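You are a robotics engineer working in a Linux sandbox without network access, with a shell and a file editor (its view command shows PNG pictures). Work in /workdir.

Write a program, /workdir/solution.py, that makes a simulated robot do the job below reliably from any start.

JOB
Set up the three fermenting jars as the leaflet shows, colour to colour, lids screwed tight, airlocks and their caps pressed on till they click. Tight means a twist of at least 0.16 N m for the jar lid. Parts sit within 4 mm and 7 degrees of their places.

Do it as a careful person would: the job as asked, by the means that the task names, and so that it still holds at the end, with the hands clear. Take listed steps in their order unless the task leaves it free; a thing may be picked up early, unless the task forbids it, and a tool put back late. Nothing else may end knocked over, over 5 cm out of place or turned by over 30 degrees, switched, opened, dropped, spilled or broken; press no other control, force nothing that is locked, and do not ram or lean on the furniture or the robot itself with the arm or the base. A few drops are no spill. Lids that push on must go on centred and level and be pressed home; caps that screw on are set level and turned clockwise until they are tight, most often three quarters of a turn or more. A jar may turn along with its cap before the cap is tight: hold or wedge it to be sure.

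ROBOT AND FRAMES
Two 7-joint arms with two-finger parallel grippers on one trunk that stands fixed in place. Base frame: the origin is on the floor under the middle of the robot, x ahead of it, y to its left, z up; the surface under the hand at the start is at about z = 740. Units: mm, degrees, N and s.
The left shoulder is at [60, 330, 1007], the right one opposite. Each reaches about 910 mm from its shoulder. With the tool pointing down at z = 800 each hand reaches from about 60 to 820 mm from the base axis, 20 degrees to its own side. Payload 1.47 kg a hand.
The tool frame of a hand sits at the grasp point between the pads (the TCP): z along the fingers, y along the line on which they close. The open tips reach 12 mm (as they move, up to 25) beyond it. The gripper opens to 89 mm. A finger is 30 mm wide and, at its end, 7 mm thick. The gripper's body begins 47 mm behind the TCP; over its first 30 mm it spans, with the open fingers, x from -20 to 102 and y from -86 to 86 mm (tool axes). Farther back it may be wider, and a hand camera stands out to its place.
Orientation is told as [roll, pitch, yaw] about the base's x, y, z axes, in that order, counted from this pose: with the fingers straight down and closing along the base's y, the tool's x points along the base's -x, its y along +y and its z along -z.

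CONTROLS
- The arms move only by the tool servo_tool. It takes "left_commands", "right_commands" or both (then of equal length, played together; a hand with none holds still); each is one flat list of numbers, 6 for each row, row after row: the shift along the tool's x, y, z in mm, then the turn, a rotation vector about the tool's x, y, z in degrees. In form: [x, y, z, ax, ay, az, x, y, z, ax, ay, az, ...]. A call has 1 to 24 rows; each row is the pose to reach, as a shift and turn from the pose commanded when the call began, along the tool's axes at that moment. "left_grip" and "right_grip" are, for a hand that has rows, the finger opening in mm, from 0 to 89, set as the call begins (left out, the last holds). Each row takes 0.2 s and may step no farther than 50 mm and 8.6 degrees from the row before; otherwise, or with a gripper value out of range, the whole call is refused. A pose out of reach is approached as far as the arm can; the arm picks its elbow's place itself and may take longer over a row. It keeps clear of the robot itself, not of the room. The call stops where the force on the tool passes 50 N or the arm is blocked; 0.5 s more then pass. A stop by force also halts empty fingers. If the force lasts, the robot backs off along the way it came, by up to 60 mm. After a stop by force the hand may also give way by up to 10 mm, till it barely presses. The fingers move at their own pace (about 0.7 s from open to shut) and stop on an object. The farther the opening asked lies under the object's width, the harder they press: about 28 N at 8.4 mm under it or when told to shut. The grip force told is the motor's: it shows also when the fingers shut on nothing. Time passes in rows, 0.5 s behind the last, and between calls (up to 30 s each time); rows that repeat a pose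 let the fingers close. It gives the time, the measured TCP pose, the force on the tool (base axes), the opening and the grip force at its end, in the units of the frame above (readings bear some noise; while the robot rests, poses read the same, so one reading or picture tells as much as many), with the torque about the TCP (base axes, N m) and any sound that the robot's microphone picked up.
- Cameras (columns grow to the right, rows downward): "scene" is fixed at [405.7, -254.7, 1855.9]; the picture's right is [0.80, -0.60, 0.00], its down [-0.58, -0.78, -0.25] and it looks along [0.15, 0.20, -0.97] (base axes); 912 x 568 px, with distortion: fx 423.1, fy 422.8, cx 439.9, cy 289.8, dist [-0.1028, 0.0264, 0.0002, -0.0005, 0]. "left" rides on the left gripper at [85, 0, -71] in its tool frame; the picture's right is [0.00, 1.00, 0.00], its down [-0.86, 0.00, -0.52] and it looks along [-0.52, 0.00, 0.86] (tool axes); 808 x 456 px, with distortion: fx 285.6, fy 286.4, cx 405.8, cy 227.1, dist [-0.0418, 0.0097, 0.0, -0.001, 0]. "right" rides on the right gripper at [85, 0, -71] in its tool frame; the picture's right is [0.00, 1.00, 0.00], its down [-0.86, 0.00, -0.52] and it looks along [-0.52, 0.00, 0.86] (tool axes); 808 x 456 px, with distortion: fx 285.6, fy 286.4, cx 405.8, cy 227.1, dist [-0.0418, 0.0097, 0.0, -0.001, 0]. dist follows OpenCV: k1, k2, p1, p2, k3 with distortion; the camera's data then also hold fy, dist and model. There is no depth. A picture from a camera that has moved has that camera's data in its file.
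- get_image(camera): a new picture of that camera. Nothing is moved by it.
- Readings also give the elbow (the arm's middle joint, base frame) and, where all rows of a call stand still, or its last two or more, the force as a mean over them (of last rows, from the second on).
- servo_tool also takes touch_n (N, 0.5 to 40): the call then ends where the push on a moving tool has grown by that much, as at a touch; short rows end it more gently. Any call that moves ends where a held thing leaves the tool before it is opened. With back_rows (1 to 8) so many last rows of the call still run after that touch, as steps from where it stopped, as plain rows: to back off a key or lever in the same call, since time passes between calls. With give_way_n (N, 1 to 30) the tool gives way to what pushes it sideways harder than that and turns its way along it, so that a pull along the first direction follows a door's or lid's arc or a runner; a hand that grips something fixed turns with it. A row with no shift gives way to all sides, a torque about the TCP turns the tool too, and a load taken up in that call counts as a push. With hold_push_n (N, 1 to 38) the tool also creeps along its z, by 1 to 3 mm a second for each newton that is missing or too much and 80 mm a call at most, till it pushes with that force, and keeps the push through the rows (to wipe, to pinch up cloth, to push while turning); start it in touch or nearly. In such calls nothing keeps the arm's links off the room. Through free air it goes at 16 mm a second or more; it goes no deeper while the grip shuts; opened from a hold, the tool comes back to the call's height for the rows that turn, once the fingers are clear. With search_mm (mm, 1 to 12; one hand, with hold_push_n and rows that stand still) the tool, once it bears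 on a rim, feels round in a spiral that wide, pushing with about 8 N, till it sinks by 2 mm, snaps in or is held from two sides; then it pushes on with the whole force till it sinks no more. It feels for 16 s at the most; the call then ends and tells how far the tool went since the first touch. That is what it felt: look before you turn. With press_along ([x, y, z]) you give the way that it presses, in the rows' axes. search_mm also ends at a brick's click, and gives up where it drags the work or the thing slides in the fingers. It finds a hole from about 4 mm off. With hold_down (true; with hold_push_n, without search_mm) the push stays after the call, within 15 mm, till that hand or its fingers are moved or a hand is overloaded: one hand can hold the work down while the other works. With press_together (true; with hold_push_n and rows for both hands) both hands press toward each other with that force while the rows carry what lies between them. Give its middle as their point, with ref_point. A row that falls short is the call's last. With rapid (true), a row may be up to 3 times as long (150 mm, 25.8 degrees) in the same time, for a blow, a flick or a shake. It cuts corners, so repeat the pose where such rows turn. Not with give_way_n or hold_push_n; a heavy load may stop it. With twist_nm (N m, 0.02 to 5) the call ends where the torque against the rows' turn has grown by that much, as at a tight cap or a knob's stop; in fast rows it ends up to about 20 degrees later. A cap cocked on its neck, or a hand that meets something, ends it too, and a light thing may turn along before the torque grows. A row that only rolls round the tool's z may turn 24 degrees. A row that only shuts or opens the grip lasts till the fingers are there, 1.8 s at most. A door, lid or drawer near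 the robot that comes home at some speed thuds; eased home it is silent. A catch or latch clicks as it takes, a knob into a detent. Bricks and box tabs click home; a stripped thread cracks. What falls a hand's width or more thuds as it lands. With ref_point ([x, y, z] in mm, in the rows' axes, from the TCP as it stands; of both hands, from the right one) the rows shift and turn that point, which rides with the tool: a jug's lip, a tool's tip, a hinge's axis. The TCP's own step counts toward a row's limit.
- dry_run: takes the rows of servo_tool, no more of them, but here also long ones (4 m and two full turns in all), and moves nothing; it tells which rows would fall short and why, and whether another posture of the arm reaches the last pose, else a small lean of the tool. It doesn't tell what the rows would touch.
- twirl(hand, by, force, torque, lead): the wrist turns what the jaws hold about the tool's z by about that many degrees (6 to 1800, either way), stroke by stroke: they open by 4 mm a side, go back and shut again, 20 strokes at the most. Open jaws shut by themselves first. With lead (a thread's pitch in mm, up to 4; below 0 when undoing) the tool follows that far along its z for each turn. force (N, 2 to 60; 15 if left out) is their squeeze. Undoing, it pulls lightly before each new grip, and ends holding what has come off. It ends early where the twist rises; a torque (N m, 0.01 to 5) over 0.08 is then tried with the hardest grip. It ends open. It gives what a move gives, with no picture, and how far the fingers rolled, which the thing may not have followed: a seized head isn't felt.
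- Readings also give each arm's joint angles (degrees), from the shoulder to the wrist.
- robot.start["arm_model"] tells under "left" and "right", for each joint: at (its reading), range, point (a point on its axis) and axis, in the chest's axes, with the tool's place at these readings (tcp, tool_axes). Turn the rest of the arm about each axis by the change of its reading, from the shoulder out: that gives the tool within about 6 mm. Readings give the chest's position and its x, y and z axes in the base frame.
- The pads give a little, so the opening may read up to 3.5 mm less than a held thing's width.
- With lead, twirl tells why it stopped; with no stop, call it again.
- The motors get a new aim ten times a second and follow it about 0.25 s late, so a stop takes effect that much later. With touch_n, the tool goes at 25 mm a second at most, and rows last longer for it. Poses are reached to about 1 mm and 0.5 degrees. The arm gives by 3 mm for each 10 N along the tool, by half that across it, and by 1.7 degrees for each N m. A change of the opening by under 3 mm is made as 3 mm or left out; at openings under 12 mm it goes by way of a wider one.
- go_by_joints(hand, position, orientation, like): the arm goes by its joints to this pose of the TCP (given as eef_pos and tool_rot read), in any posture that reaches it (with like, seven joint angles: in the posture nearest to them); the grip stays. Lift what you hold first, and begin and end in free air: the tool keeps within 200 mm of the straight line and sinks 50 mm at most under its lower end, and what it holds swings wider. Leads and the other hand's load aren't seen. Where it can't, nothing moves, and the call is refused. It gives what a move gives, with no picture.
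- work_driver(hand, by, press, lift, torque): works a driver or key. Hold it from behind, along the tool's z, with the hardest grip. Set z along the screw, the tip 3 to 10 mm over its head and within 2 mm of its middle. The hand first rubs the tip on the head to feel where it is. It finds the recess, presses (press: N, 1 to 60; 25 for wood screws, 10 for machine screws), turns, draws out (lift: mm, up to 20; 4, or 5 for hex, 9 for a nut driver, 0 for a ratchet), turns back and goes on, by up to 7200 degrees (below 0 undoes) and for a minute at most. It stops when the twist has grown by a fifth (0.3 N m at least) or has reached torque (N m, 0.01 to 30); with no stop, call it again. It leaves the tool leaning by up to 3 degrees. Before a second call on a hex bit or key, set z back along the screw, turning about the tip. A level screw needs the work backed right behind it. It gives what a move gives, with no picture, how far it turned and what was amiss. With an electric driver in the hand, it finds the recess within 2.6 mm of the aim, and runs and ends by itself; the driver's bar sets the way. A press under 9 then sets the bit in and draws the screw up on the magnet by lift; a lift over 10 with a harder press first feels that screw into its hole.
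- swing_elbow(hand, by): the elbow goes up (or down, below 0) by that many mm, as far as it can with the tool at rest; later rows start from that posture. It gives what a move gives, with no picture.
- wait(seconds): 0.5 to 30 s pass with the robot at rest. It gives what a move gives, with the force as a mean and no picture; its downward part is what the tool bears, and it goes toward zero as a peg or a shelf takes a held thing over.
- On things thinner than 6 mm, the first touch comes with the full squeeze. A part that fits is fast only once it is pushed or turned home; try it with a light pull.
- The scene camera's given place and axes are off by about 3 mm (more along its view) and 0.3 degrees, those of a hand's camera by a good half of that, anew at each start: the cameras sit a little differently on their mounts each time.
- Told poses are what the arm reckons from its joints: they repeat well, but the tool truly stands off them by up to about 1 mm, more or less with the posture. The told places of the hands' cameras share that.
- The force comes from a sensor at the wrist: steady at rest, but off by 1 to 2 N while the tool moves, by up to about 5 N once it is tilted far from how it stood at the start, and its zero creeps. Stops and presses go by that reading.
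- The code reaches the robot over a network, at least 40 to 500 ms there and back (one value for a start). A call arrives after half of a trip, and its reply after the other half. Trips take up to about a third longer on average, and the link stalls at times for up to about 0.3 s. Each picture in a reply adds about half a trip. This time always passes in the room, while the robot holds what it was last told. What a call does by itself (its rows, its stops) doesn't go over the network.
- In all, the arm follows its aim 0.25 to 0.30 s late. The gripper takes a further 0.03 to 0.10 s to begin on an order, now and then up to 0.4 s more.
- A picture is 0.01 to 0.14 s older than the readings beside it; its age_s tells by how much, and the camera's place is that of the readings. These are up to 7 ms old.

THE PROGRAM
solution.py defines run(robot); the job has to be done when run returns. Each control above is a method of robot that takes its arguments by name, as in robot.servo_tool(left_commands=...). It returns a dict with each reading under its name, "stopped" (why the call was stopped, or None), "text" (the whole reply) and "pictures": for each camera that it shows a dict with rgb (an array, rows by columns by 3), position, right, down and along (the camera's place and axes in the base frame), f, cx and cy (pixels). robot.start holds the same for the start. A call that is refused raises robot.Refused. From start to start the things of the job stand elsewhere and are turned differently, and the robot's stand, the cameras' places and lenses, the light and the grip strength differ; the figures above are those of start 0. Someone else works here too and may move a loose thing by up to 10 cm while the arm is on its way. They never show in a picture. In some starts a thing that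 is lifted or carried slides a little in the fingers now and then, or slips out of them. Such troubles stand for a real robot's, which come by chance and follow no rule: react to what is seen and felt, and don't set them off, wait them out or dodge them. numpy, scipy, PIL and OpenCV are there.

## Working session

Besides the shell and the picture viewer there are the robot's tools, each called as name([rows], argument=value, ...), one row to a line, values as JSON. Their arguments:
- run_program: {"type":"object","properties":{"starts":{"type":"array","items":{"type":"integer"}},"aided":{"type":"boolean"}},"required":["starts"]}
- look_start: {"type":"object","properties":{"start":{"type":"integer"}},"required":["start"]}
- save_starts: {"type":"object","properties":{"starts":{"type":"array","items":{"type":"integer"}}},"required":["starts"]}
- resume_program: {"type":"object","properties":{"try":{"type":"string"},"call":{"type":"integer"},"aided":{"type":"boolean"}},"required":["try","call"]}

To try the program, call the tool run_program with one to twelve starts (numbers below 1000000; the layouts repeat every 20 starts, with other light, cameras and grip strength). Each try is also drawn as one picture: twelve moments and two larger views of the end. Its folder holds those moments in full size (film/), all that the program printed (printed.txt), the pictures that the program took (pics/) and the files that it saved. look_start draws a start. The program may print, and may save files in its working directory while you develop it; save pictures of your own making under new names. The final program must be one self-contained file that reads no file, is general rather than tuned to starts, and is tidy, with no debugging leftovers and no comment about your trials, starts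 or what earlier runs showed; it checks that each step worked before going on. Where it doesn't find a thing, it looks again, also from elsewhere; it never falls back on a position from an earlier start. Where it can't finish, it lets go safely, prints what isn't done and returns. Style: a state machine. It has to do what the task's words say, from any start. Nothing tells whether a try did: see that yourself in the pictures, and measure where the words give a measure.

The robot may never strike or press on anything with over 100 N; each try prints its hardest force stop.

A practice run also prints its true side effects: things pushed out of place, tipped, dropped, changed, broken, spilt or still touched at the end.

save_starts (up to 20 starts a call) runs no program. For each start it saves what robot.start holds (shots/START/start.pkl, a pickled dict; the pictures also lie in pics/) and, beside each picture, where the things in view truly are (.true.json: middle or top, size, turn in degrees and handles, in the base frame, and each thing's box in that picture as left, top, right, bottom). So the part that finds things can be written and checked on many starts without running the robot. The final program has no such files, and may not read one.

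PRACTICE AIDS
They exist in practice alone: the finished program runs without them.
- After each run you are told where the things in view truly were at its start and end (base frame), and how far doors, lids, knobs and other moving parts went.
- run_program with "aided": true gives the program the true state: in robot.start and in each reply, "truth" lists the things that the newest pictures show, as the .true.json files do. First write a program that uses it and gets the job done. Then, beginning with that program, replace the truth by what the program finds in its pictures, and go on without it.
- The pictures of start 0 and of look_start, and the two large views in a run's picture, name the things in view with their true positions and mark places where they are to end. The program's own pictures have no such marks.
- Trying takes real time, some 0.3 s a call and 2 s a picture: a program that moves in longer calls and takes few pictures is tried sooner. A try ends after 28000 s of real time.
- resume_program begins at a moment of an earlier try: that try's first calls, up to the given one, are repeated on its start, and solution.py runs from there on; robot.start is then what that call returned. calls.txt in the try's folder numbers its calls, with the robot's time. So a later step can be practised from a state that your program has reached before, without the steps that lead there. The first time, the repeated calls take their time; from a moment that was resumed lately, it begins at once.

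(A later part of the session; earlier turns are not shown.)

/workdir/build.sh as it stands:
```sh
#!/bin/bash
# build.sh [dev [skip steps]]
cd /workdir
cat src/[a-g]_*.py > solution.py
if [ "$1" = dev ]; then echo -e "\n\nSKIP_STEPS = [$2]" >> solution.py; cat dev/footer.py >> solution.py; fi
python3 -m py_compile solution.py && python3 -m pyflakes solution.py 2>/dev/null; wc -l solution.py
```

```bash
cd /workdir; ls; cat dev/footer.py; cat dev/drops.py; cat dev/droptest.sh; wc -l src/*
```

```text
__pycache__
build.sh
dev
dump.py
pics
runs
shots
solution.py
src
start0


# ---- development hooks
import pickle, time, traceback
np.set_printoptions(suppress=True, linewidth=200, precision=1)
import builtins
def print(*a, **k):
    with open('log.txt', 'a') as f: builtins.print(*a, file=f, **k)
    if str(a[0]).startswith(('Trouble', 'Not done')): builtins.print(f"{DEV['clock']:.0f}", str(' '.join(map(str, a)))[:90])
DEV = dict(job=None, n=0, clock=0, truth=None, state='', skip=SKIP_STEPS)
_read = Arm.read
def read(self, reply):
    _read(self, reply)
    DEV['clock'] = reply.get('clock', 0); DEV['reply'] = reply
    extra = [l[:150] for l in reply['text'].split('\n') if l.startswith(('heard', 'stopped', 'fingers', 'strokes', 'short', 'row', 'note')) and 'as much as was asked' not in l]
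    if extra: print('      *', extra)
    return reply
Arm.read = read
def brief(a):
    yaw, lean = yaw_and_lean(a.at[:3, :3])
    return f"{a.side[0]} {a.at[:3,3]} yaw {yaw:.0f} lean {norm(lean):.0f} o {a.opening} j {np.round(a.joints).astype(int).tolist()}"
_look = Arm.look
def look(self):
    shot = _look(self); job = DEV['job']; w = job.world; DEV['n'] += 1
    p = dict(shot.picture); p['rgb'] = cv2.imencode('.png', p['rgb'])[1]
    task = job.task
    pickle.dump(dict(pic=p, side=self.side, at=self.at, joints=self.joints, opening=self.opening, error=self.camera.error, colours=self.camera.table_colours[:], state=DEV['state'],
                     poses=[None if t.pose is None else t.pose.copy() for t in w.things], on_stand=[w.things.index(t) for t in w.on_stand], table=w.table,
                     part=w.things.index(task.part) if task and task.part else None, support=w.things.index(task.support) if task else None,
                     hold=self.hold if self.load else None, truth=DEV['truth']), open(f"x{DEV['n']:03d}_{DEV['state']}.pkl", 'wb'))
    return shot
Arm.look = look
def off_truth(t):
    T = DEV['truth']
    if not T or t.pose is None: return ''
    T = [q for q in T if t.name.split()[-1].replace('airlock', 'cup') in q['name'].split()[-1]] or T
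    near = min(T, key=lambda q: norm(t.middle - q['centre']))
    if norm(np.array(near['centre']) - t.middle) > 40: return ''
    return f" true-est {np.array(near['centre']) - t.middle}" + (f" tilt {near.get('tilt')}" if near.get('tilt') else '')
_lower = Arm.lower
def lower(self, goal, force, step=4.0):
    before = self.at[:3, 3] - goal[:3, 3]
    r = _lower(self, goal, force, step); task = DEV['job'].task
    h = f"part-goal {self.load.pose[:3,3] - task.goal[:3,3]}" if self.load else ''
    print(f"      lower {force:.0f} from {before} to {self.at[:3,3] - goal[:3,3]} touch {r} {h} F {self.force} M {DEV['reply'][self.side + '_moment']} o {self.opening}")
    return r
Arm.lower = lower
_check = Arm.check_load
def check_load(self, shot):
    before = self.hold; r = _check(self, shot)
    d = np.r_[apply(self.hold, self.load.shape.middle) - apply(before, self.load.shape.middle), turn_vector(self.hold[:3, :3] @ before[:3, :3].T)]
    print(f"      x{DEV['n']} in hand {self.load.name} {d} score {edge_scores([shot], self.load.shape, self.load.pose, self.world.known(self.load))[0]:.2f}{off_truth(self.load)}"); return r
Arm.check_load = check_load
_measure = World.measure
def measure(self, thing, shots, *a, **k):
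    before = thing.pose; r = _measure(self, thing, shots, *a, **k); task = DEV['job'].task
    if not r or thing is not self.stand and task and thing in (task.part, task.support) or norm(thing.middle - apply(before, thing.shape.middle)) > 1.2:
        print(f"      x{DEV['n']} measure {thing.name} {r} {thing.score:.2f} moved {apply(thing.pose, thing.shape.middle) - apply(before, thing.shape.middle)} {turn_vector(thing.pose[:3,:3] @ before[:3,:3].T)}{off_truth(thing)}")
    return r
World.measure = measure
_snap = snap
def snap(thing, shots, others):
    before = thing.pose; _snap(thing, shots, others); d = apply(thing.pose, thing.shape.middle) - apply(before, thing.shape.middle)
    if norm(d) > 0.8: print(f"      snap {thing.name} {d}{off_truth(thing)}")
_sits = World.sits
def sits(self, part, *a):
    r = _sits(self, part, *a); print(f"      x{DEV['n']} sits {part.name} {r} {part.score:.2f}{off_truth(part)}"); return r
World.sits = sits
_seek = World.seek
def seek(self, things, *a, **k):
    todo = [t for t in things if t.pose is None]; _seek(self, things, *a, **k)
    if todo: print('      seek', '; '.join(f"{t.name} " + ('-' if t.pose is None else f"{t.middle[:2].round()} {t.score:.2f}" + (f" TIPPED {t.tipped:.0f}" if t.fallen else '') + (off_truth(t) if DEV['state'] == 'search' else '')) for t in todo))
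World.seek = seek
_straighten = Arm.straighten
def straighten(self):
    j = self.joints; _straighten(self); print('      straighten', j.round(), '->', brief(self))
Arm.straighten = straighten
_raise = Arm.raise_elbow
def raise_elbow(self):
    j = self.joints; _raise(self)
    if j is not self.joints: print('      elbow', j.round(), '->', self.joints.round())
Arm.raise_elbow = raise_elbow
def logged(name):
    old = getattr(Job, name)
    def state(self):
        DEV['job'], DEV['state'] = self, name
        if 'get' not in DEV:
            DEV['get'] = self.robot.get_image
            def get_image(**k):
                r = DEV['get'](**k); DEV['truth'] = r.get('truth'); return r
            self.robot.get_image = get_image
        r = old(self); task = self.task
        if name == 'finish': import resource; print('MB', resource.getrusage(resource.RUSAGE_SELF).ru_maxrss // 1000, 'cpu', time.process_time())
        if name == 'survey':
            print('table', self.world.table.ravel(), 'cameras', [np.round(a.camera.error, 2).tolist() for a in self.arms], 'missing', [t.name for t in self.world.missing()])
            for step in DEV['skip']:
                for t in self.steps[step]: t.done, t.part = True, t.parts[0]; self.inspected = True
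        if name == 'plan' and r == self.approach:
            c = self.choice
            print(f"== {DEV['clock']:.0f} cpu {time.process_time():.0f} {task.part.name} at {task.part.middle} -> {task.support.name}: {c.arm.side} w {c.width} cost {c.cost:.1f} leans {[round(angle_between(f[:3,2], -UP)) for f in c.frames]} psi {[round(c.arm.linkage.twist(f)) for f in c.frames]}" + ('' if self.spot is None else f" VIA {self.spot[:3,3]}"))
        elif name not in ('choose', 'fasten', 'plan', 'release'):
            print(f"   {DEV['clock']:.0f} {name} {brief(self.arm)}")
        return r
    setattr(Job, name, state)
for name in 'survey search choose plan drag approach grasp set_down carry seat release fasten screw press verify inspect recover finish'.split():
    logged(name)


# ---- drop practice
ROUNDS = 3
_survey, _carry, _plan = Job.survey, Job.carry, Job.plan
def survey(self):
    r = _survey(self)
    DEV['rng'] = rng = np.random.default_rng(int(self.world.stand.middle[0] * 100))
    fake = {self.world.stand: self.world.stand}
    tasks = []
    for step in self.steps:
        for t in step:
            t.support = fake[t.support]; t.after = None
            for p in t.parts:
                fake[p] = Thing(p.name, p.shape); fake[p].pose = t.goal
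        t = step[rng.integers(len(step))]
        t.parts = [t.parts[rng.integers(len(t.parts))]]; t.left, t.t0 = ROUNDS, 0; t.dragged = 0
        tasks.append([t])
    self.steps = [tasks[i] for i in KINDS]; self.inspected = True
    return r
def carry(self):
    arm, task, rng = self.arm, self.task, DEV['rng']
    if task.left < ROUNDS: builtins.print(f"ok {task.part.name[-7:]} {DEV['clock'] - task.t0:.0f}s t{task.troubles}")
    print(f"## regained {task.part.name} after {DEV['clock'] - task.t0:.0f} troubles {task.troubles}")
    task.troubles = 0
    if task.left == 0:
        task.done = True
        return self.set_down
    task.left -= 1; task.dragged = 0
    spots = [s for s in itertools.islice(self.planner.spots(task.part, task.part.shape.rest), 60) if s[1, 3] * arm.sign > -100]
    place = (spots[rng.integers(len(spots))][:3, 3] if spots else arm.at[:3, 3]) * (1, 1, 0) + UP * (TABLE + rng.uniform(150, 230))
    lean = rng.uniform(0, 55) * towards(heading(place - arm.linkage.shoulder) - 90 + rng.uniform(-50, 50))
    yaw = heading(place - arm.linkage.shoulder) + 180 + rng.uniform(-70, 70)
    arm.go(arm.linkage.within_reach(pose(place, tool_axes(yaw, lean))))
    arm.set_grip(arm.opening + 25)
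    task.t0 = DEV['clock']
    self.robot.wait(seconds=3)
    print(f"## dropped {task.part.name} at {task.part.middle} tipped {task.part.tipped:.0f}")
    return self.recover
def plan(self):
    task = self.task; part = task.parts[0]
    if DRAGS and part.pose is not None and task.left < ROUNDS and not task.dragged and DEV['rng'].random() < DRAGS:
        task.dragged, task.part = 1, part
        print(f"## drag {part.name} from {part.middle} tipped {part.tipped:.0f} by {self.planner.drag(part)[1]}")
        return self.drag
    return _plan(self)
Job.survey, Job.carry, Job.plan = survey, carry, plan
#!/bin/bash
cd /workdir; ./build.sh dev; echo -e "KINDS = [$1]\nDRAGS = $2" >> solution.py; cat dev/drops.py >> solution.py
sed -i "s/    if str(a\[0\]).startswith(('Trouble', 'Not done'))/    if str(a[0]).startswith('Not done')/" solution.py; python3 -m py_compile solution.py
  113 src/a_base.py
  248 src/b_shapes.py
  395 src/c_vision.py
  202 src/d_world.py
  354 src/e_arm.py
  228 src/f_plan.py
  421 src/g_job.py
 1961 total
```

```bash
cd /workdir; cat src/a_base.py src/b_shapes.py
```

```text
"""Sets up three fermenting jars as the leaflet shows.

The job is a state machine (class Job). It surveys the table with the hand cameras, calibrates
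them on what it has found, and works through the leaflet: jars, weights, lids, airlock cups,
bells, caps, slate and tamper. Each part is looked at, picked, checked in the hand, fitted and
checked in its place. Parts that no single grip can take to their place are first set down nearer.

Units are mm, degrees and N. Poses are 4 x 4 matrices in the base frame.
"""
import itertools
from collections import Counter, namedtuple
from contextlib import suppress
from dataclasses import dataclass
from functools import cache, cached_property

import cv2
import numpy as np
from scipy.spatial.transform import Rotation

TABLE = 740.0
UP = np.array([0.0, 0.0, 1.0])
TOOL_DOWN = np.diag([-1.0, 1.0, -1.0])


class Trouble(Exception):
    """A step did not go as planned."""


# ---------------------------------------------------------------- geometry

def turn(vector):
    return Rotation.from_rotvec(np.asarray(vector, float), degrees=True).as_matrix()


def turn_vector(matrix):
    return Rotation.from_matrix(matrix).as_rotvec(degrees=True)


def orthogonal(matrix):
    left, _, right = np.linalg.svd(matrix)
    return left @ right


def pose(place=(0, 0, 0), axes=None):
    result = np.eye(4)
    result[:3, 3] = place
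    if axes is not None:
        result[:3, :3] = axes
    return result


def upright(place, yaw=0.0):
    return pose(place, turn(UP * yaw))


def inverse(frame):
    return pose(-frame[:3, :3].T @ frame[:3, 3], frame[:3, :3].T)


def apply(frame, points):
    return np.asarray(points, float) @ frame[:3, :3].T + frame[:3, 3]


def shifted(frame, by):
    return pose(frame[:3, 3] + by, frame[:3, :3])


def nudged(frame, step):
    """The frame after a shift and a turn (six numbers) along its own axes."""
    return frame @ pose(step[:3], turn(step[3:]))


def step_between(start, end):
    change = inverse(start) @ end
    return np.r_[change[:3, 3], turn_vector(change[:3, :3])]


def norm(vectors):
    return np.linalg.norm(vectors, axis=-1)


def unit(vectors):
    return vectors / np.maximum(norm(vectors), 1e-9)[..., None]


def wrap(angle, period=360.0):
    return (angle + period / 2) % period - period / 2


def heading(vector):
    return np.degrees(np.arctan2(vector[..., 1], vector[..., 0]))


def towards(angle):
    return np.array([np.cos(np.radians(angle)), np.sin(np.radians(angle)), 0.0])


def angle_between(first, second):
    return np.degrees(np.arccos(np.clip(np.sum(unit(first) * unit(second), -1), -1, 1)))


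def swing(start, end):
    """The smallest turn that takes one direction to another, as a rotation vector."""
    return unit(np.cross(start, end)) * angle_between(start, end)


def tool_axes(yaw, lean=(0, 0, 0)):
    return turn(lean) @ turn(UP * yaw) @ TOOL_DOWN


def yaw_and_lean(axes):
    lean = swing(-UP, axes[:, 2])
    return heading(-(turn(-lean) @ axes)[:, 0]), lean


# ---------------------------------------------------------------- shapes

# A solid is a rectangle (core: its half sizes) widened by a radius that varies with the height.
Solid = namedtuple("Solid", "profile core centre glass")
Spots = namedtuple("Spots", "colour points low high", defaults=[-2, 2])


def turned(*profile, glass=False):
    return Solid(np.array(profile, float), np.zeros(2), np.zeros(2), glass)


def block(size, low, high, corner=0.5, centre=(0, 0), glass=False):
    return Solid(np.array([(corner, low), (corner, high)], float), np.array(size) / 2 - corner,
                 np.array(centre, float), glass)


def circle(radius, height, centre=(0, 0)):
    return Solid(np.array([(radius, height)], float), np.zeros(2), np.array(centre, float), False)


def oblong(size, height, centre=(0, 0)):
    return Solid(np.array([(0.5, height)]), np.array(size) / 2 - 0.5, np.array(centre, float), False)


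def dots(radius, height, count=6):
    return [radius * towards(angle) + UP * height for angle in np.arange(count) * 360 / count]


def rims(solid, spacing):
    """Points and tangents along the level edges of a solid."""
    for radius, height in solid.profile:
        middle = np.r_[solid.centre, height]
        core = np.r_[solid.core, 0]
        count = 4 * int(np.clip(round(1.6 * radius / spacing), 1 if core.any() else 3, 10))
        for angle in (np.arange(count if radius > 2 else 0) + 0.5) * 360 / count:
            out = towards(angle)
            yield middle + np.sign(out) * core + radius * out, np.cross(UP, out)
        for angle in (0, 90, 180, 270):
            out, along = towards(angle), towards(angle + 90)
            half = abs(along @ core)
            count = int(2 * half / spacing + 0.5)
            for share in (np.arange(count) + 0.5) / max(count, 1) * 2 - 1:
                yield middle + out * (abs(out @ core) + radius) + along * half * share, along


def flanks(solid, eye, spacing):
    """Points and tangents along the sides of a solid's silhouette, as seen from the eye."""
    corners = list(itertools.product((-1, 1), repeat=2)) if solid.core.any() else [(0, 0)]
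    for (low_radius, low), (high_radius, high) in zip(solid.profile, solid.profile[1:]):
        count = int((high - low) / spacing + 0.5)
        shares = (np.arange(count)[:, None] + 0.5) / max(count, 1)
        for corner in corners if count else ():
            middle = np.r_[solid.centre + solid.core * corner, 0]
            radius = low_radius + (high_radius - low_radius) * (eye[2] - low) / (high - low)
            distance = norm((eye - middle)[:2])
            for side in (-1, 1) if abs(radius) < distance else ():
                out = towards(heading(eye - middle) + side * np.degrees(np.arccos(radius / distance)))
                if np.all(out[:2] * corner >= 0):
                    start = middle + low_radius * out + UP * low
                    line = middle + high_radius * out + UP * high - start
                    yield start + shares * line, np.tile(unit(line), (count, 1))


class Shape:
    """Solids, coloured spots and further edges on them (marks).

    Spots may name the range of elevations (as sines) from which they show.
    The rest is how it is laid out on the table, the falls are turns in which it may come to lie.
    The landings are how it may be set down; a flat shape drops back to its rest from a slant.
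    The period is the smallest turn about its z after which it looks the same, 0 if it is round.
    """

    def __init__(self, solids, spots, marks=(), rest=np.eye(4), falls=(), flat=False, period=0,
                 spacing=4.0):
        self.solids, self.rest, self.period, self.spacing = solids, rest, period, spacing
        self.spots = [Spots(colour, np.array(points, float), *sines) for colour, points, *sines in spots]
        edges = [edge for solid in (*solids, *marks) for edge in rims(solid, spacing)]
        self.points, self.tangents = np.array(edges).transpose(1, 0, 2)
        self.middle = (self.points.min(0) + self.points.max(0)) / 2
        self.size = norm(self.points - self.middle).max()
        self.falls = [self.resting(turn(fall)) for fall in falls]
        self.landings = [rest] + [self.resting(turn((0, tilt, 0))) for tilt in (25, 50, 90) if flat]

    def resting(self, axes):
        """The pose with given axes in which it touches a table, with its middle over the origin."""
        return pose(-np.r_[(axes @ self.middle)[:2], (self.points @ axes[2]).min()], axes)

    def spots_from(self, direction):
        return [spots[:2] for spots in self.spots if spots.low <= unit(direction)[2] <= spots.high]

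    def edges(self, eye):
        sides = [side for solid in self.solids for side in flanks(solid, eye, self.spacing)]
        return [np.concatenate(parts) for parts in zip((self.points, self.tangents), *sides)]

    def hides(self, points):
        hidden = np.zeros(points.shape[:-1], bool)
        height = points[..., 2]
        for solid in self.solids:
            if not solid.glass:
                radii, heights = solid.profile.T
                out = (np.abs(points[..., :2] - solid.centre) - solid.core).clip(0)
                hidden |= ((norm(out) < np.interp(height, heights, radii) - 0.3)
                           & (height > heights[0] + 0.1) & (height < heights[-1] - 0.1))
        return hidden

    def distance(self, points):
        """How far points lie outside the shape; below zero within it."""
        distance = np.inf
        for solid in self.solids:
            radii, heights = solid.profile.T
            out = norm((np.abs(points[..., :2] - solid.centre) - solid.core).clip(0)) - radii.max()
            over = np.maximum(heights[0] - points[..., 2], points[..., 2] - heights[-1])
            own = np.hypot(out.clip(0), over.clip(0)) + np.minimum(np.maximum(out, over), 0)
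            distance = np.minimum(distance, own)
        return distance


ON_SIDE, UPSIDE_DOWN = (0, 90, 0), (0, 180, 0)
COLOURS = ("green", "purple", "orange")
FILLINGS = {"green": "cabbage", "purple": "beetroot", "orange": "carrot"}
POCKETS = {"green": -76.0, "purple": 0.0, "orange": 76.0}
SLOT, HOLE = -138.0, 136.3

STAND = Shape(
    [block((334, 88.3), 0, 29.5, centre=(0, -4.9))],
    [(colour, [(POCKETS[colour] + x, -40, 30) for x in (-16, 0, 16)])
     for colour in ("purple", "green", "orange")]
    + [("brown", [(x, y, 30) for x in (-160, -114, 114, 160) for y in (-35, 28)])],
    [*(oblong((58.4, 58.4), 29.5, (x, 0)) for x in POCKETS.values()),
     *(oblong((48, 10), 29.8, (x, -40)) for x in POCKETS.values()),
     oblong((42, 22.2), 29.5, (SLOT, 0)), circle(16.7, 29.5, (HOLE, 0))],
    period=360, spacing=8)
RACK = Shape(
    [block((194.5, 43.2), 0, 15.5)], [("shade", [(x, 0, 14) for x in (-70, 0, 70)])],
    [circle(5.2, 15.5, (x, 0)) for x in (-70, 0, 70)], period=180, spacing=7)
LEAFLET = Shape([block((420, 2), 0, 300)], [], rest=pose((0, 0, 2), turn((-30, 0, 0))),
                period=360, spacing=12)
WEIGHT = Shape(
    [turned((18, 1.5), (18, 9)), turned((6.9, 9), (6.9, 23.7))],
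    [("stone", dots(12, 10) + [(0, 0, 24)])], falls=[(0, 127, 0)], flat=True, spacing=3)
BELL = Shape(
    [turned((9.4, 0), (9.4, 30.3))],
    [("white", dots(3.5, 31), 0.5), ("white", [(0, 0, z) for z in range(5, 26, 4)], -0.7, 0.7),
     ("white", dots(8, 0, 3), -2, -0.7), ("black", dots(2.5, 0, 9), -2, -0.25)],
    [circle(6.3, 0)], falls=[ON_SIDE, UPSIDE_DOWN], spacing=3)
SLATE = Shape(
    [block((39.6, 19.8), 0, 21.8), block((45.6, 5.8), 22.3, 59.8)],
    [("black", [(x, 0, z) for x in (-15, 0, 15) for z in (30, 54)])],
    falls=[ON_SIDE, (100, 0, 0)], period=180)
TAMPER = Shape(
    [turned((14.8, 0), (14.8, 35.5), (9, 46)), turned((9, 46), (9, 97.7)),
     turned((9, 97.7), (12, 104), (12, 110.3), (8, 117))],
    [("walnut", [(0, 0, z) for z in (10, 30, 55, 80, 105)])], falls=[(0, 92, 0)], spacing=5)


def jar_shape(colour):
    return Shape(
        [block((50, 50), 6, 45.5, 3.5), block((55.5, 55.5), 0, 59.3, 9, glass=True),
         turned((23.2, 67), (23.2, 76), glass=True)],
        [(FILLINGS[colour], list(itertools.product((-18, 18), (-18, 18), (14, 28, 42))))],
        [circle(20, 75)], falls=[ON_SIDE], period=90, spacing=5)


def lid_shape(colour):
    return Shape([turned((26, 0), (26, 14.8)), turned((9, 14.8), (9, 22.5))],
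                 [(colour, dots(19, 14.5, 8)), ("black", [(0, 0, 20)])],
                 [circle(4.8, 22.5), circle(23.7, 0)], falls=[ON_SIDE, UPSIDE_DOWN], flat=True)


def cup_shape(colour):
    return Shape(
        [turned((4.2, 0), (4.2, 10)), turned((6.8, 10), (6.8, 21.8)),
         turned((6.8, 21.8), (16.8, 26.7), (16.8, 71.8))],
        [(colour, [(0, 0, z) for z in (4, 10, 16, 22, 46)] + dots(11, 27, 4) + dots(11, 68, 4))],
        [circle(16.8, 64)], rest=pose((-36, 0, 17), turn(ON_SIDE)), falls=[UPSIDE_DOWN], spacing=3)


def cap_shape(colour):
    return Shape([turned((19.7, 0), (19.7, 11.5))], [(colour, dots(14, 12) + [(0, 0, 12)])],
                 [circle(17.3, 0)], falls=[ON_SIDE, UPSIDE_DOWN], flat=True, spacing=3)


class Thing:
    def __init__(self, name, shape):
        self.name, self.shape = name, shape
        self.pose, self.score = None, 0.0

    @property
    def middle(self):
        return apply(self.pose, self.shape.middle)

    @property
    def tipped(self):
        """By how much it leans otherwise than it was laid out."""
        return abs(angle_between(self.pose[2, :3], UP) - angle_between(self.shape.rest[2, :3], UP))

    @property
    def fallen(self):
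        return self.tipped > 45

    def distance(self, points):
        return self.shape.distance(apply(inverse(self.pose), points))


# ---------------------------------------------------------------- the hand

CAMERA_MOUNT = pose((85, 0, -70.5), turn((0, -31.1, 0)) @ turn((0, 0, 90)))


def fingertip(opening):
    """How far the fingers reach beyond the TCP."""
    return np.sqrt(55 ** 2 - (opening - 17) ** 2 / 4) - 29.8


def prism(across, corners):
    """The corners (2 x 2 x 2 x 3) of a piece with four given corners in the tool's y and z."""
    return np.array([[(x, *corner) for corner in corners] for x in across], float).reshape(2, 2, 2, 3)


def box(across, along, deep):
    return prism(across, list(itertools.product(along, deep)))


def finger_pieces(opening):
    half, tip = opening / 2, fingertip(opening)
    elbow = (57 + opening / 3, -28 - opening * 0.42)
    pieces = [box((-15, 15), (half, half + 7), (tip - 13, tip)),
              box((-15, 15), (half, half + 13), (tip - 37, tip - 13)),
              box((-12, 12), (half + 2, half + 20), (tip - 58, tip - 37)),
              prism((-10, 10), [(half + 6, tip - 50), (half + 20, tip - 38), (15, -80), elbow])]
    return pieces + [piece * (1, -1, 1) for piece in pieces]


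BODY_PIECES = [box((-22, 33), (-38, 38), (-65, -45)), box((-38, 38), (-56, 56), (-150, -65)),
               box((-57, -30), (-18, 18), (-115, -78)), box((33, 116), (-18, 18), (-100, -58))]


def skin(piece, spacing):
    """Points all over the surface of a piece."""
    shares = [np.linspace(0, 1, 2 + int(norm(np.diff(piece, axis=axis)).max() / spacing))
              for axis in range(3)]
    weights = [np.stack([1 - share, share], 1) for share in shares]
    lattice = np.einsum("ia,jb,kc,abcd->ijkd", *weights, piece)
    outer = np.ones(lattice.shape[:3], bool)
    outer[1:-1, 1:-1, 1:-1] = False
    return lattice[outer]
```

```bash
cd /workdir; cat src/c_vision.py
```

```text
# ---------------------------------------------------------------- pictures

# Colours relative to the table's: a stretch in log(red / green) and log(blue / green), how far
# a colour may lie from it, and the range of its log brightness.
PALETTE = {
    "table": ((-0.02, -0.04), (0.0, 0.04), 0.04, (-0.4, 0.3)),
    "green": ((-0.68, -0.33), (-0.38, -0.05), 0.12, (-1.6, 0.3)),
    "purple": ((0.32, 0.85), (0.12, 0.60), 0.11, (-1.6, 0.3)),
    "orange": ((0.50, -0.62), (0.24, -0.22), 0.09, (-0.9, 0.4)),
    "cabbage": ((-0.23, -0.22), (-0.15, 0.00), 0.05, (-0.7, 0.5)),
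    "beetroot": ((0.15, 0.22), (0.90, 0.60), 0.13, (-1.8, -0.25)),
    "carrot": ((0.15, -0.12), (0.42, -0.60), 0.10, (-0.9, 0.3)),
    "brown": ((0.11, -0.04), (0.20, -0.18), 0.05, (-0.8, 0.1)),
    "walnut": ((0.26, -0.03), (0.40, -0.22), 0.08, (-1.6, -0.5)),
    "stone": ((-0.06, 0.11), (-0.10, 0.18), 0.035, (-0.5, 0.5)),
    "white": ((-0.11, 0.23), (-0.15, 0.29), 0.04, (0.05, 1.0)),
    "black": ((-0.12, 0.25), (0.00, 0.05), 0.18, (-4.0, -0.6)),
    "shade": ((0.00, 0.00), (0.25, -0.25), 0.20, (-4.0, -0.6)),
}
SIGHT_STEPS = np.cumsum(np.linspace(1.2, 12, 26))
STILL = np.zeros((1, 3))
ON_TABLE = np.array([8, 8, 0.01, 0.01, 0.01, 15])
FREE = np.array([4, 4, 4, 5, 5, 10])
MOUNT_SLACK = np.array([1.5, 1.5, 3.0, 0.2, 0.2, 0.2])


def sample(image, pixels):
    """The image at pixels (rows x columns x 2), interpolated."""
    return cv2.remap(image, pixels.astype(np.float32), None, cv2.INTER_LINEAR)


class Camera:
    """What has been learnt about a camera: how it sits on its mount, and the table's colour."""

    def __init__(self):
        self.error = np.zeros(6)
        self.table_colours = []


class Shot:
    """A picture from a hand's camera."""

    def __init__(self, picture, camera, opening):
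        self.camera, self.picture = camera, picture
        axes = np.transpose([picture[name] for name in ("right", "down", "along")])
        self.told = pose(picture["position"], orthogonal(axes))
        self.tones = self.rgb() @ np.float32([[0.3, 0.8, 0.4], [0.5, -0.8, 0.4], [0.2, 0, -0.8]])
        self.recalibrate()
        self.clear = self.mask_hand(opening)
        self.note_table()
        self.likeness = {}

    def rgb(self):
        return cv2.GaussianBlur(self.picture["rgb"].astype(np.float32), (0, 0), 0.7)

    def recalibrate(self):
        self.pose = nudged(self.told, self.camera.error)
        self.place = self.pose[:3, 3]

    def through_lens(self, local):
        picture = self.picture
        k1, k2, p1, p2, k3 = picture["dist"]
        depth = np.maximum(local[..., 2], 0.35 * norm(local) + 1e-6)
        x, y = local[..., 0] / depth, local[..., 1] / depth
        square = x * x + y * y
        scale = 1 + square * (k1 + square * (k2 + square * k3))
        return np.stack(
            [picture["cx"] + picture["f"] * (x * scale + 2 * p1 * x * y + p2 * (square + 2 * x * x)),
             picture["cy"] + picture["fy"] * (y * scale + p1 * (square + 2 * y * y) + 2 * p2 * x * y)],
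            -1)

    def project(self, points):
        return self.through_lens((points - self.place) @ self.pose[:3, :3])

    def slopes(self, points):
        """How the pixels of points move with them (points x 2 x 3)."""
        moved = self.project(points[:, None] + 0.1 * np.eye(3)) - self.project(points)[:, None]
        return 10 * moved.transpose(0, 2, 1)

    def mask_hand(self, opening):
        mask = np.zeros(self.tones.shape[:2], np.uint8)
        mask[3:-24, 3:-3] = 1
        for piece in finger_pieces(opening):
            pixels = self.through_lens(apply(inverse(CAMERA_MOUNT), skin(piece, 30)))
            cv2.fillConvexPoly(mask, cv2.convexHull(pixels.round().astype(np.int32)), 0)
        return cv2.erode(mask, np.ones((7, 7), np.uint8)).astype(bool)

    def without(self, things):
        """The pixels that show neither the hand nor one of the things."""
        mask = self.clear.astype(np.uint8)
        for thing in things:
            pixels = self.project(apply(thing.pose, thing.shape.points))
            cv2.fillConvexPoly(mask, cv2.convexHull(pixels.round().astype(np.int32)), 0)
        return mask

    def at(self, image, pixels):
        """The image at the nearest pixels; those outside count as its border."""
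        columns = pixels[..., 0].round().clip(0, image.shape[1] - 1).astype(int)
        rows = pixels[..., 1].round().clip(0, image.shape[0] - 1).astype(int)
        return image[rows, columns]

    def note_table(self):
        pixels = self.project(table_grid((300, 800), (-450, 450), 10).reshape(-1, 3))
        colours = self.at(self.rgb(), pixels[self.at(self.clear, pixels)])
        if len(colours) > 600:
            self.camera.table_colours.append(np.median(colours, 0))

    @cached_property
    def shades(self):
        """Each pixel's colour and brightness, relative to the table around it."""
        logs = np.log((self.rgb() + 6) / np.float32(np.median(self.camera.table_colours, 0) + 6))
        red, blue, bright = logs[..., 0] - logs[..., 1], logs[..., 2] - logs[..., 1], logs.mean(2)
        table = ((np.hypot(red, blue) < 0.08) & self.clear).astype(np.float32)[::4, ::4]
        around = (cv2.GaussianBlur(bright[::4, ::4] * table, (0, 0), 10)
                  / (cv2.GaussianBlur(table, (0, 0), 10) + 0.01))
        return np.float16([red, blue, bright - cv2.resize(around, bright.shape[::-1])])

    def colour(self, name):
        """How much each pixel looks like a colour of the palette, from 0 to 255."""
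        if name not in self.likeness:
            start, end, width, (dark, light) = PALETTE[name]
            red, blue, bright = np.float32(self.shades)
            red, blue, line = red - start[0], blue - start[1], np.float32(end) - np.float32(start)
            share = ((red * line[0] + blue * line[1]) / (line @ line)).clip(0, 1)
            off = ((red - share * line[0]) ** 2 + (blue - share * line[1]) ** 2) / width ** 2
            off += ((bright - bright.clip(dark, light)) / 0.15) ** 2
            self.likeness[name] = np.uint8(255 * np.exp(-off / 2) * self.clear)
        return self.likeness[name]

    def shows(self, colour, points):
        """How much of a colour shows at points, from 0 to 1."""
        return self.at(self.colour(colour), self.project(points)) / 255

    @cached_property
    def grain(self):
        """The direction of the edges near each pixel as a doubled angle, by their strength."""
        sharp = self.tones - cv2.GaussianBlur(self.tones, (0, 0), 3)
        across, down = (cv2.Sobel(sharp, cv2.CV_32F, *order) / 8 for order in ((1, 0), (0, 1)))
        xx, yy, xy = (across * across).sum(2), (down * down).sum(2), (across * down).sum(2)
        xx, yy, xy = (cv2.GaussianBlur(part, (0, 0), 1.0) for part in (xx, yy, xy))
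        grain = np.stack([xx - yy, 2 * xy], 2) / (xx + yy + 4)[..., None]
        return np.float16(cv2.GaussianBlur(grain, (0, 0), 0.8) * self.clear[..., None])

    def find_edges(self, pixels, normals, reach):
        """How far along each normal the nearest clear edge lies (pixels), and its strength."""
        steps = np.arange(-2 * reach - 3, 2 * reach + 3.5) / 2
        tones = sample(self.tones, pixels[:, None] + normals[:, None] * steps[:, None])
        change, steps = norm(tones[:, 2:] - tones[:, :-2]), steps[2:-2]
        before, middle, after = change[:, :-2], change[:, 1:-1], change[:, 2:]
        strength = np.where((middle >= before) & (middle >= after), middle ** 2 / (middle ** 2 + 25), 0)
        best = np.argmax(strength * middle ** 0.5 * np.exp(-(steps / reach) ** 2), 1)
        chosen = np.arange(len(pixels)), best
        fine = (after - before) / np.maximum(4 * middle - 2 * (before + after), 1e-6)
        return steps[best] + 0.5 * fine[chosen].clip(-0.5, 0.5), strength[chosen]


def table_grid(xs, ys, spacing, height=TABLE):
    return np.stack(np.meshgrid(np.arange(*xs, spacing), np.arange(*ys, spacing), [height],
                                indexing="ij"), -1)[:, :, 0].astype(float)


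# ---------------------------------------------------------------- matching shapes to pictures

Outline = namedtuple("Outline", "points pixels normals share")


def in_sight(shot, points, others):
    """Which points neither the hand nor one of the other things hides."""
    seen = shot.at(shot.clear, shot.project(points))
    rays = unit(shot.place - points)
    for other in others:
        offsets = other.middle - points
        along = np.sum(offsets * rays, 1)
        near = seen & (norm(offsets - along.clip(0)[:, None] * rays) < other.shape.size)
        if near.any():
            spread = along[near, None] + np.linspace(-1, 1, 24) * other.shape.size
            steps = np.hstack([np.tile(SIGHT_STEPS[:8], (near.sum(), 1)), spread.clip(2)])
            probes = points[near, None] + rays[near, None] * steps[..., None]
            seen[near] = ~other.shape.hides(apply(inverse(other.pose), probes)).any(1)
    return seen


def outline(shot, shape, frame, others=()):
    """The edges that a shape shows in a picture, and what share of them isn't hidden."""
    eye = apply(inverse(frame), shot.place)
    points, tangents = shape.edges(eye)
    facing = ~shape.hides(points[:, None] + unit(eye - points)[:, None] * SIGHT_STEPS[:, None]).any(1)
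    points, tangents = apply(frame, points[facing]), tangents[facing] @ frame[:3, :3].T
    seen = in_sight(shot, points, others)
    points, tangents = points[seen], tangents[seen]
    pixels = shot.project(points)
    along = unit(shot.project(points + 0.2 * tangents) - pixels)
    return Outline(points, pixels, along[:, ::-1] * (1, -1), seen.mean())


def worth(shot, shape, frame, others=()):
    """How good a look a picture gives of a shape: whole and near is best."""
    middle = apply(frame, shape.middle)
    points = apply(frame, shape.points[::max(1, len(shape.points) // 24)])
    return in_sight(shot, points, others).mean() ** 2 / max(norm(middle - shot.place), 200) ** 2


def best_shots(shots, shape, frame, others, count):
    values = np.array([worth(shot, shape, frame, others) for shot in shots])
    return [shots[i] for i in np.argsort(-values)[:count] if values[i] > 0.2 * values.max()]


def edge_scores(shots, shape, frame, others, shifts=STILL):
    """How well the edges match, from 0 to 1, for a shape shifted in a number of ways."""
    edges, count = np.zeros(len(shifts)), 20
    for shot in shots:
        line = outline(shot, shape, frame, others)
        pixels = line.pixels + np.einsum("pij,sj->spi", shot.slopes(line.points), shifts)
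        x, y = line.normals.T
        edges += np.einsum("spi,pi->s", shot.at(shot.grain, pixels), np.c_[x * x - y * y, 2 * x * y])
        count += len(x)
    return np.maximum(edges / count, 0)


def scores(shots, shape, frame, others, shifts=STILL):
    """How well edges and colours match together."""
    colours, count = np.zeros(len(shifts)), 1
    for shot in shots:
        for colour, points in shape.spots_from(apply(inverse(frame), shot.place) - shape.middle):
            points = apply(frame, points)
            points = points[in_sight(shot, points, others)]
            colours += shot.shows(colour, points + shifts[:, None]).sum(1)
            count += len(points)
    return edge_scores(shots, shape, frame, others, shifts) * np.sqrt(colours / count + 0.02)


def snap(thing, shots, others):
    """Shifts and turns a thing a little on the table, to where its edges are sharpest."""
    shifts, about = table_grid((-7, 7.1), (-7, 7.1), 0.7, 0).reshape(-1, 3), pose(thing.middle)
    yaws = sorted(range(-12, 13, 2), key=abs) if thing.shape.period or thing.pose[2, 2] < 0.99 else [0]
    frames = [about @ upright(0, yaw) @ inverse(about) @ thing.pose for yaw in yaws]
    table, counts = np.zeros((len(frames), len(shifts))), np.full((len(frames), 1), 20)
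    for (index, frame), shot in itertools.product(enumerate(frames), shots):
        line = outline(shot, thing.shape, frame, others)
        if len(line.points):
            pixels = line.pixels + np.einsum("pij,sj->spi", shot.slopes(line.points), shifts)
            across, along = (norm(sample(shot.tones, pixels + step) - sample(shot.tones, pixels - step)) ** 2
                             for step in (0.7 * line.normals, line.normals[:, ::-1] * (0.7, -0.7)))
            table[index] += ((across - along) / (across + along + 36)).sum(1)
            counts[index] += len(line.points)
    table = table / counts - 0.001 * norm(shifts)
    turn_index, shift_index = np.unravel_index(table.argmax(), table.shape)
    thing.pose = shifted(frames[turn_index], shifts[shift_index])
    adjust([(thing, shots, ON_TABLE)], others, reaches=(2, 1.5, 1.5))


def adjust(looks, others, cameras=(), axes=np.eye(3), reaches=(5, 3, 2, 1.5, 1.5)):
    """Moves things, and the given cameras on their mounts, till the edges fit the pictures.

    A look is a thing, its shots and how far it may shift and turn along the given axes.
    """
    slack = np.concatenate([look[2] for look in looks] + [MOUNT_SLACK] * len(cameras))
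    total = np.concatenate([np.zeros(6 * len(looks))] + [camera.error for camera in cameras])
    for reach in reaches:
        normal, pull = np.diag(1 / slack ** 2), -total / slack ** 2
        for index, (thing, shots, _) in enumerate(looks):
            for shot in shots:
                line = outline(shot, thing.shape, thing.pose, [o for o in others if o is not thing])
                if len(line.points) < 6:
                    continue
                offsets, strength = shot.find_edges(line.pixels, line.normals, reach)
                weights = strength / (1 + (2.5 * offsets / reach) ** 2) / (0.5 * reach) ** 2
                slopes = np.einsum("pi,pij->pj", line.normals, shot.slopes(line.points))
                rows = leverage(line.points, slopes, thing.middle, axes)
                columns = 6 * index + np.arange(6)
                if shot.camera in cameras:
                    rows = np.c_[rows, -leverage(line.points, slopes, shot.place, shot.pose[:3, :3])]
                    columns = np.r_[columns, 6 * (len(looks) + cameras.index(shot.camera)) + np.arange(6)]
                normal[np.ix_(columns, columns)] += (rows.T * weights) @ rows
                pull[columns] += rows.T @ (weights * offsets)
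        steps = np.linalg.solve(normal, pull)
        total += steps
        for (thing, _, _), step in zip(looks, steps.reshape(-1, 6)):
            about = pose(thing.middle, axes)
            thing.pose = nudged(about, step) @ inverse(about) @ thing.pose
        for camera, error in zip(cameras, total[6 * len(looks):].reshape(-1, 6)):
            camera.error = error.copy()
        for shot in {shot for look in looks for shot in look[1]}:
            shot.recalibrate()


def leverage(points, slopes, centre, axes):
    return np.c_[slopes @ axes, np.radians(np.cross(points - centre, slopes)) @ axes]


def resting_turns(shape, rest, step):
    """The yaws at which a resting shape looks different, so that its ends move by a step."""
    period = shape.period if abs(rest[2, 2]) > 0.99 else 360
    count = max(1, int(np.radians(period) * shape.size / step))
    return np.arange(count) * period / count


class Chart:
    """What the shots show of an area of the table, where no known thing is in the way."""

    CELL = 4

    def __init__(self, shots, area, known):
        self.shots, self.open = shots, [shot.without(known) for shot in shots]
        self.grid = table_grid(*area, self.CELL)
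        self.sights, self.shares = {}, {}

    def sight(self, level):
        """For each shot the pixels of the grid at a height, and how much each of them counts."""
        if level not in self.sights:
            points = (self.grid + UP * level).astype(np.float32)
            self.sights[level] = []
            for shot, mask in zip(self.shots, self.open):
                pixels = shot.project(points).astype(np.float32)
                near = sample(mask, pixels) * (350 / norm(points - shot.place).clip(300)) ** 3
                self.sights[level].append((shot, pixels, near.astype(np.float32)))
        return self.sights[level]

    def share(self, colour, height):
        """How much of a colour shows at each place of the grid, at some height over the table."""
        level = 14 * round(height / 14)
        if (colour, level) not in self.shares:
            sights = self.sight(level)
            total = sum(near * sample(shot.colour(colour), pixels) for shot, pixels, near in sights)
            share = total / 255 / (0.1 + sum(near for _, _, near in sights))
            self.shares[colour, level] = cv2.GaussianBlur(share, (0, 0), 0.7)
        return self.shares[colour, level]

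    def pattern(self, colour, points):
        """For each place of the grid, the share of a colour at points given relative to it."""
        total = 0.0
        for x, y, height in points:
            shift = np.float32([[1, 0, round(-y / self.CELL)], [0, 1, round(-x / self.CELL)]])
            total += cv2.warpAffine(self.share(colour, height), shift, self.grid.shape[1::-1],
                                    flags=cv2.INTER_NEAREST)
        return total / len(points)

    def seeds(self, shape, rest, count):
        """The places where the colours of a resting shape show best, with table around them."""
        outward = np.array(dots(1, 0, 12))
        extents = apply(rest, shape.points) @ outward.T
        around = (apply(rest, shape.points)[extents.argmax(0)] + 10 * outward) * (1, 1, 0)
        under = apply(rest, 0.8 * shape.points[::8] + 0.2 * shape.middle) * (1, 1, 0)
        peaks = 0.0
        for yaw in resting_turns(shape, rest, 10):
            frame = upright(0, yaw)
            shares = [self.pattern(colour, apply(frame @ rest, points)) + 0.02
                      for colour, points in shape.spots_from(rest[2, :3])]
            footprint = (self.pattern("table", apply(frame, around))
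                         * (1 - self.pattern("table", apply(frame, under))))
            peaks = np.maximum(peaks, np.prod(shares, 0) ** (1 / len(shares)) * footprint)
        peaks[:6] = peaks[-6:] = peaks[:, :6] = peaks[:, -6:] = 0
        found, least = [], max(0.3 * peaks.max(), 0.015)
        while len(found) < count and peaks.max() > least:
            found.append(self.grid[np.unravel_index(peaks.argmax(), peaks.shape)])
            peaks[norm(self.grid - found[-1]) < 16] = 0
        return found

    def table_area(self):
        """The ranges in x and y over which the table shows."""
        table = self.share("table", 0) > 0.5
        return np.array([np.array(places[count > 0.25 * count.max()][[0, -1]]) for places, count in
                         ((self.grid[:, 0, 0], table.sum(1)), (self.grid[0, :, 1], table.sum(0)))])


def match(shots, shape, rest, place, others, radius=15.0, spacing=2.5):
    """The score and the pose of the best fit of a shape that rests near a place, either way round."""
    frames = [upright(place, yaw) @ rest for yaw in resting_turns(shape, rest, 2.5 * spacing)]
    shots = best_shots(shots, shape, frames[0], others, 3)
    if not shots:
        return 0.0, frames[0]
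    frames.sort(key=lambda frame: -colour_share(shots, shape, frame))
    shifts = table_grid((-radius, radius + 1), (-radius, radius + 1), spacing, 0).reshape(-1, 3)
    table = np.array([scores(shots, shape, frame, others, shifts) for frame in frames[:16]])
    turn_index, shift_index = np.unravel_index(table.argmax(), table.shape)
    trial, fits = Thing("trial", shape), []
    trial.pose = shifted(frames[turn_index], shifts[shift_index])
    for _ in range(1 if abs(rest[2, 2]) > 0.99 else 2):
        adjust([(trial, shots, ON_TABLE)], others)
        fits.append((scores(shots, shape, trial.pose, others)[0], trial.pose))
        trial.pose = upright(trial.middle, 180) @ pose(-trial.middle) @ trial.pose
    return max(fits, key=lambda fit: fit[0])


def colour_share(shots, shape, frame):
    return sum(shot.shows(colour, apply(frame, points)).sum()
               for shot in shots for colour, points in shape.spots_from(frame[2, :3]))


def share_at(shots, colour, points):
    """How much of a colour the shots show at points, on average."""
    return (sum(shot.shows(colour, points) for shot in shots)
            / (0.5 + sum(shot.at(shot.clear, shot.project(points)).astype(int) for shot in shots)))
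```

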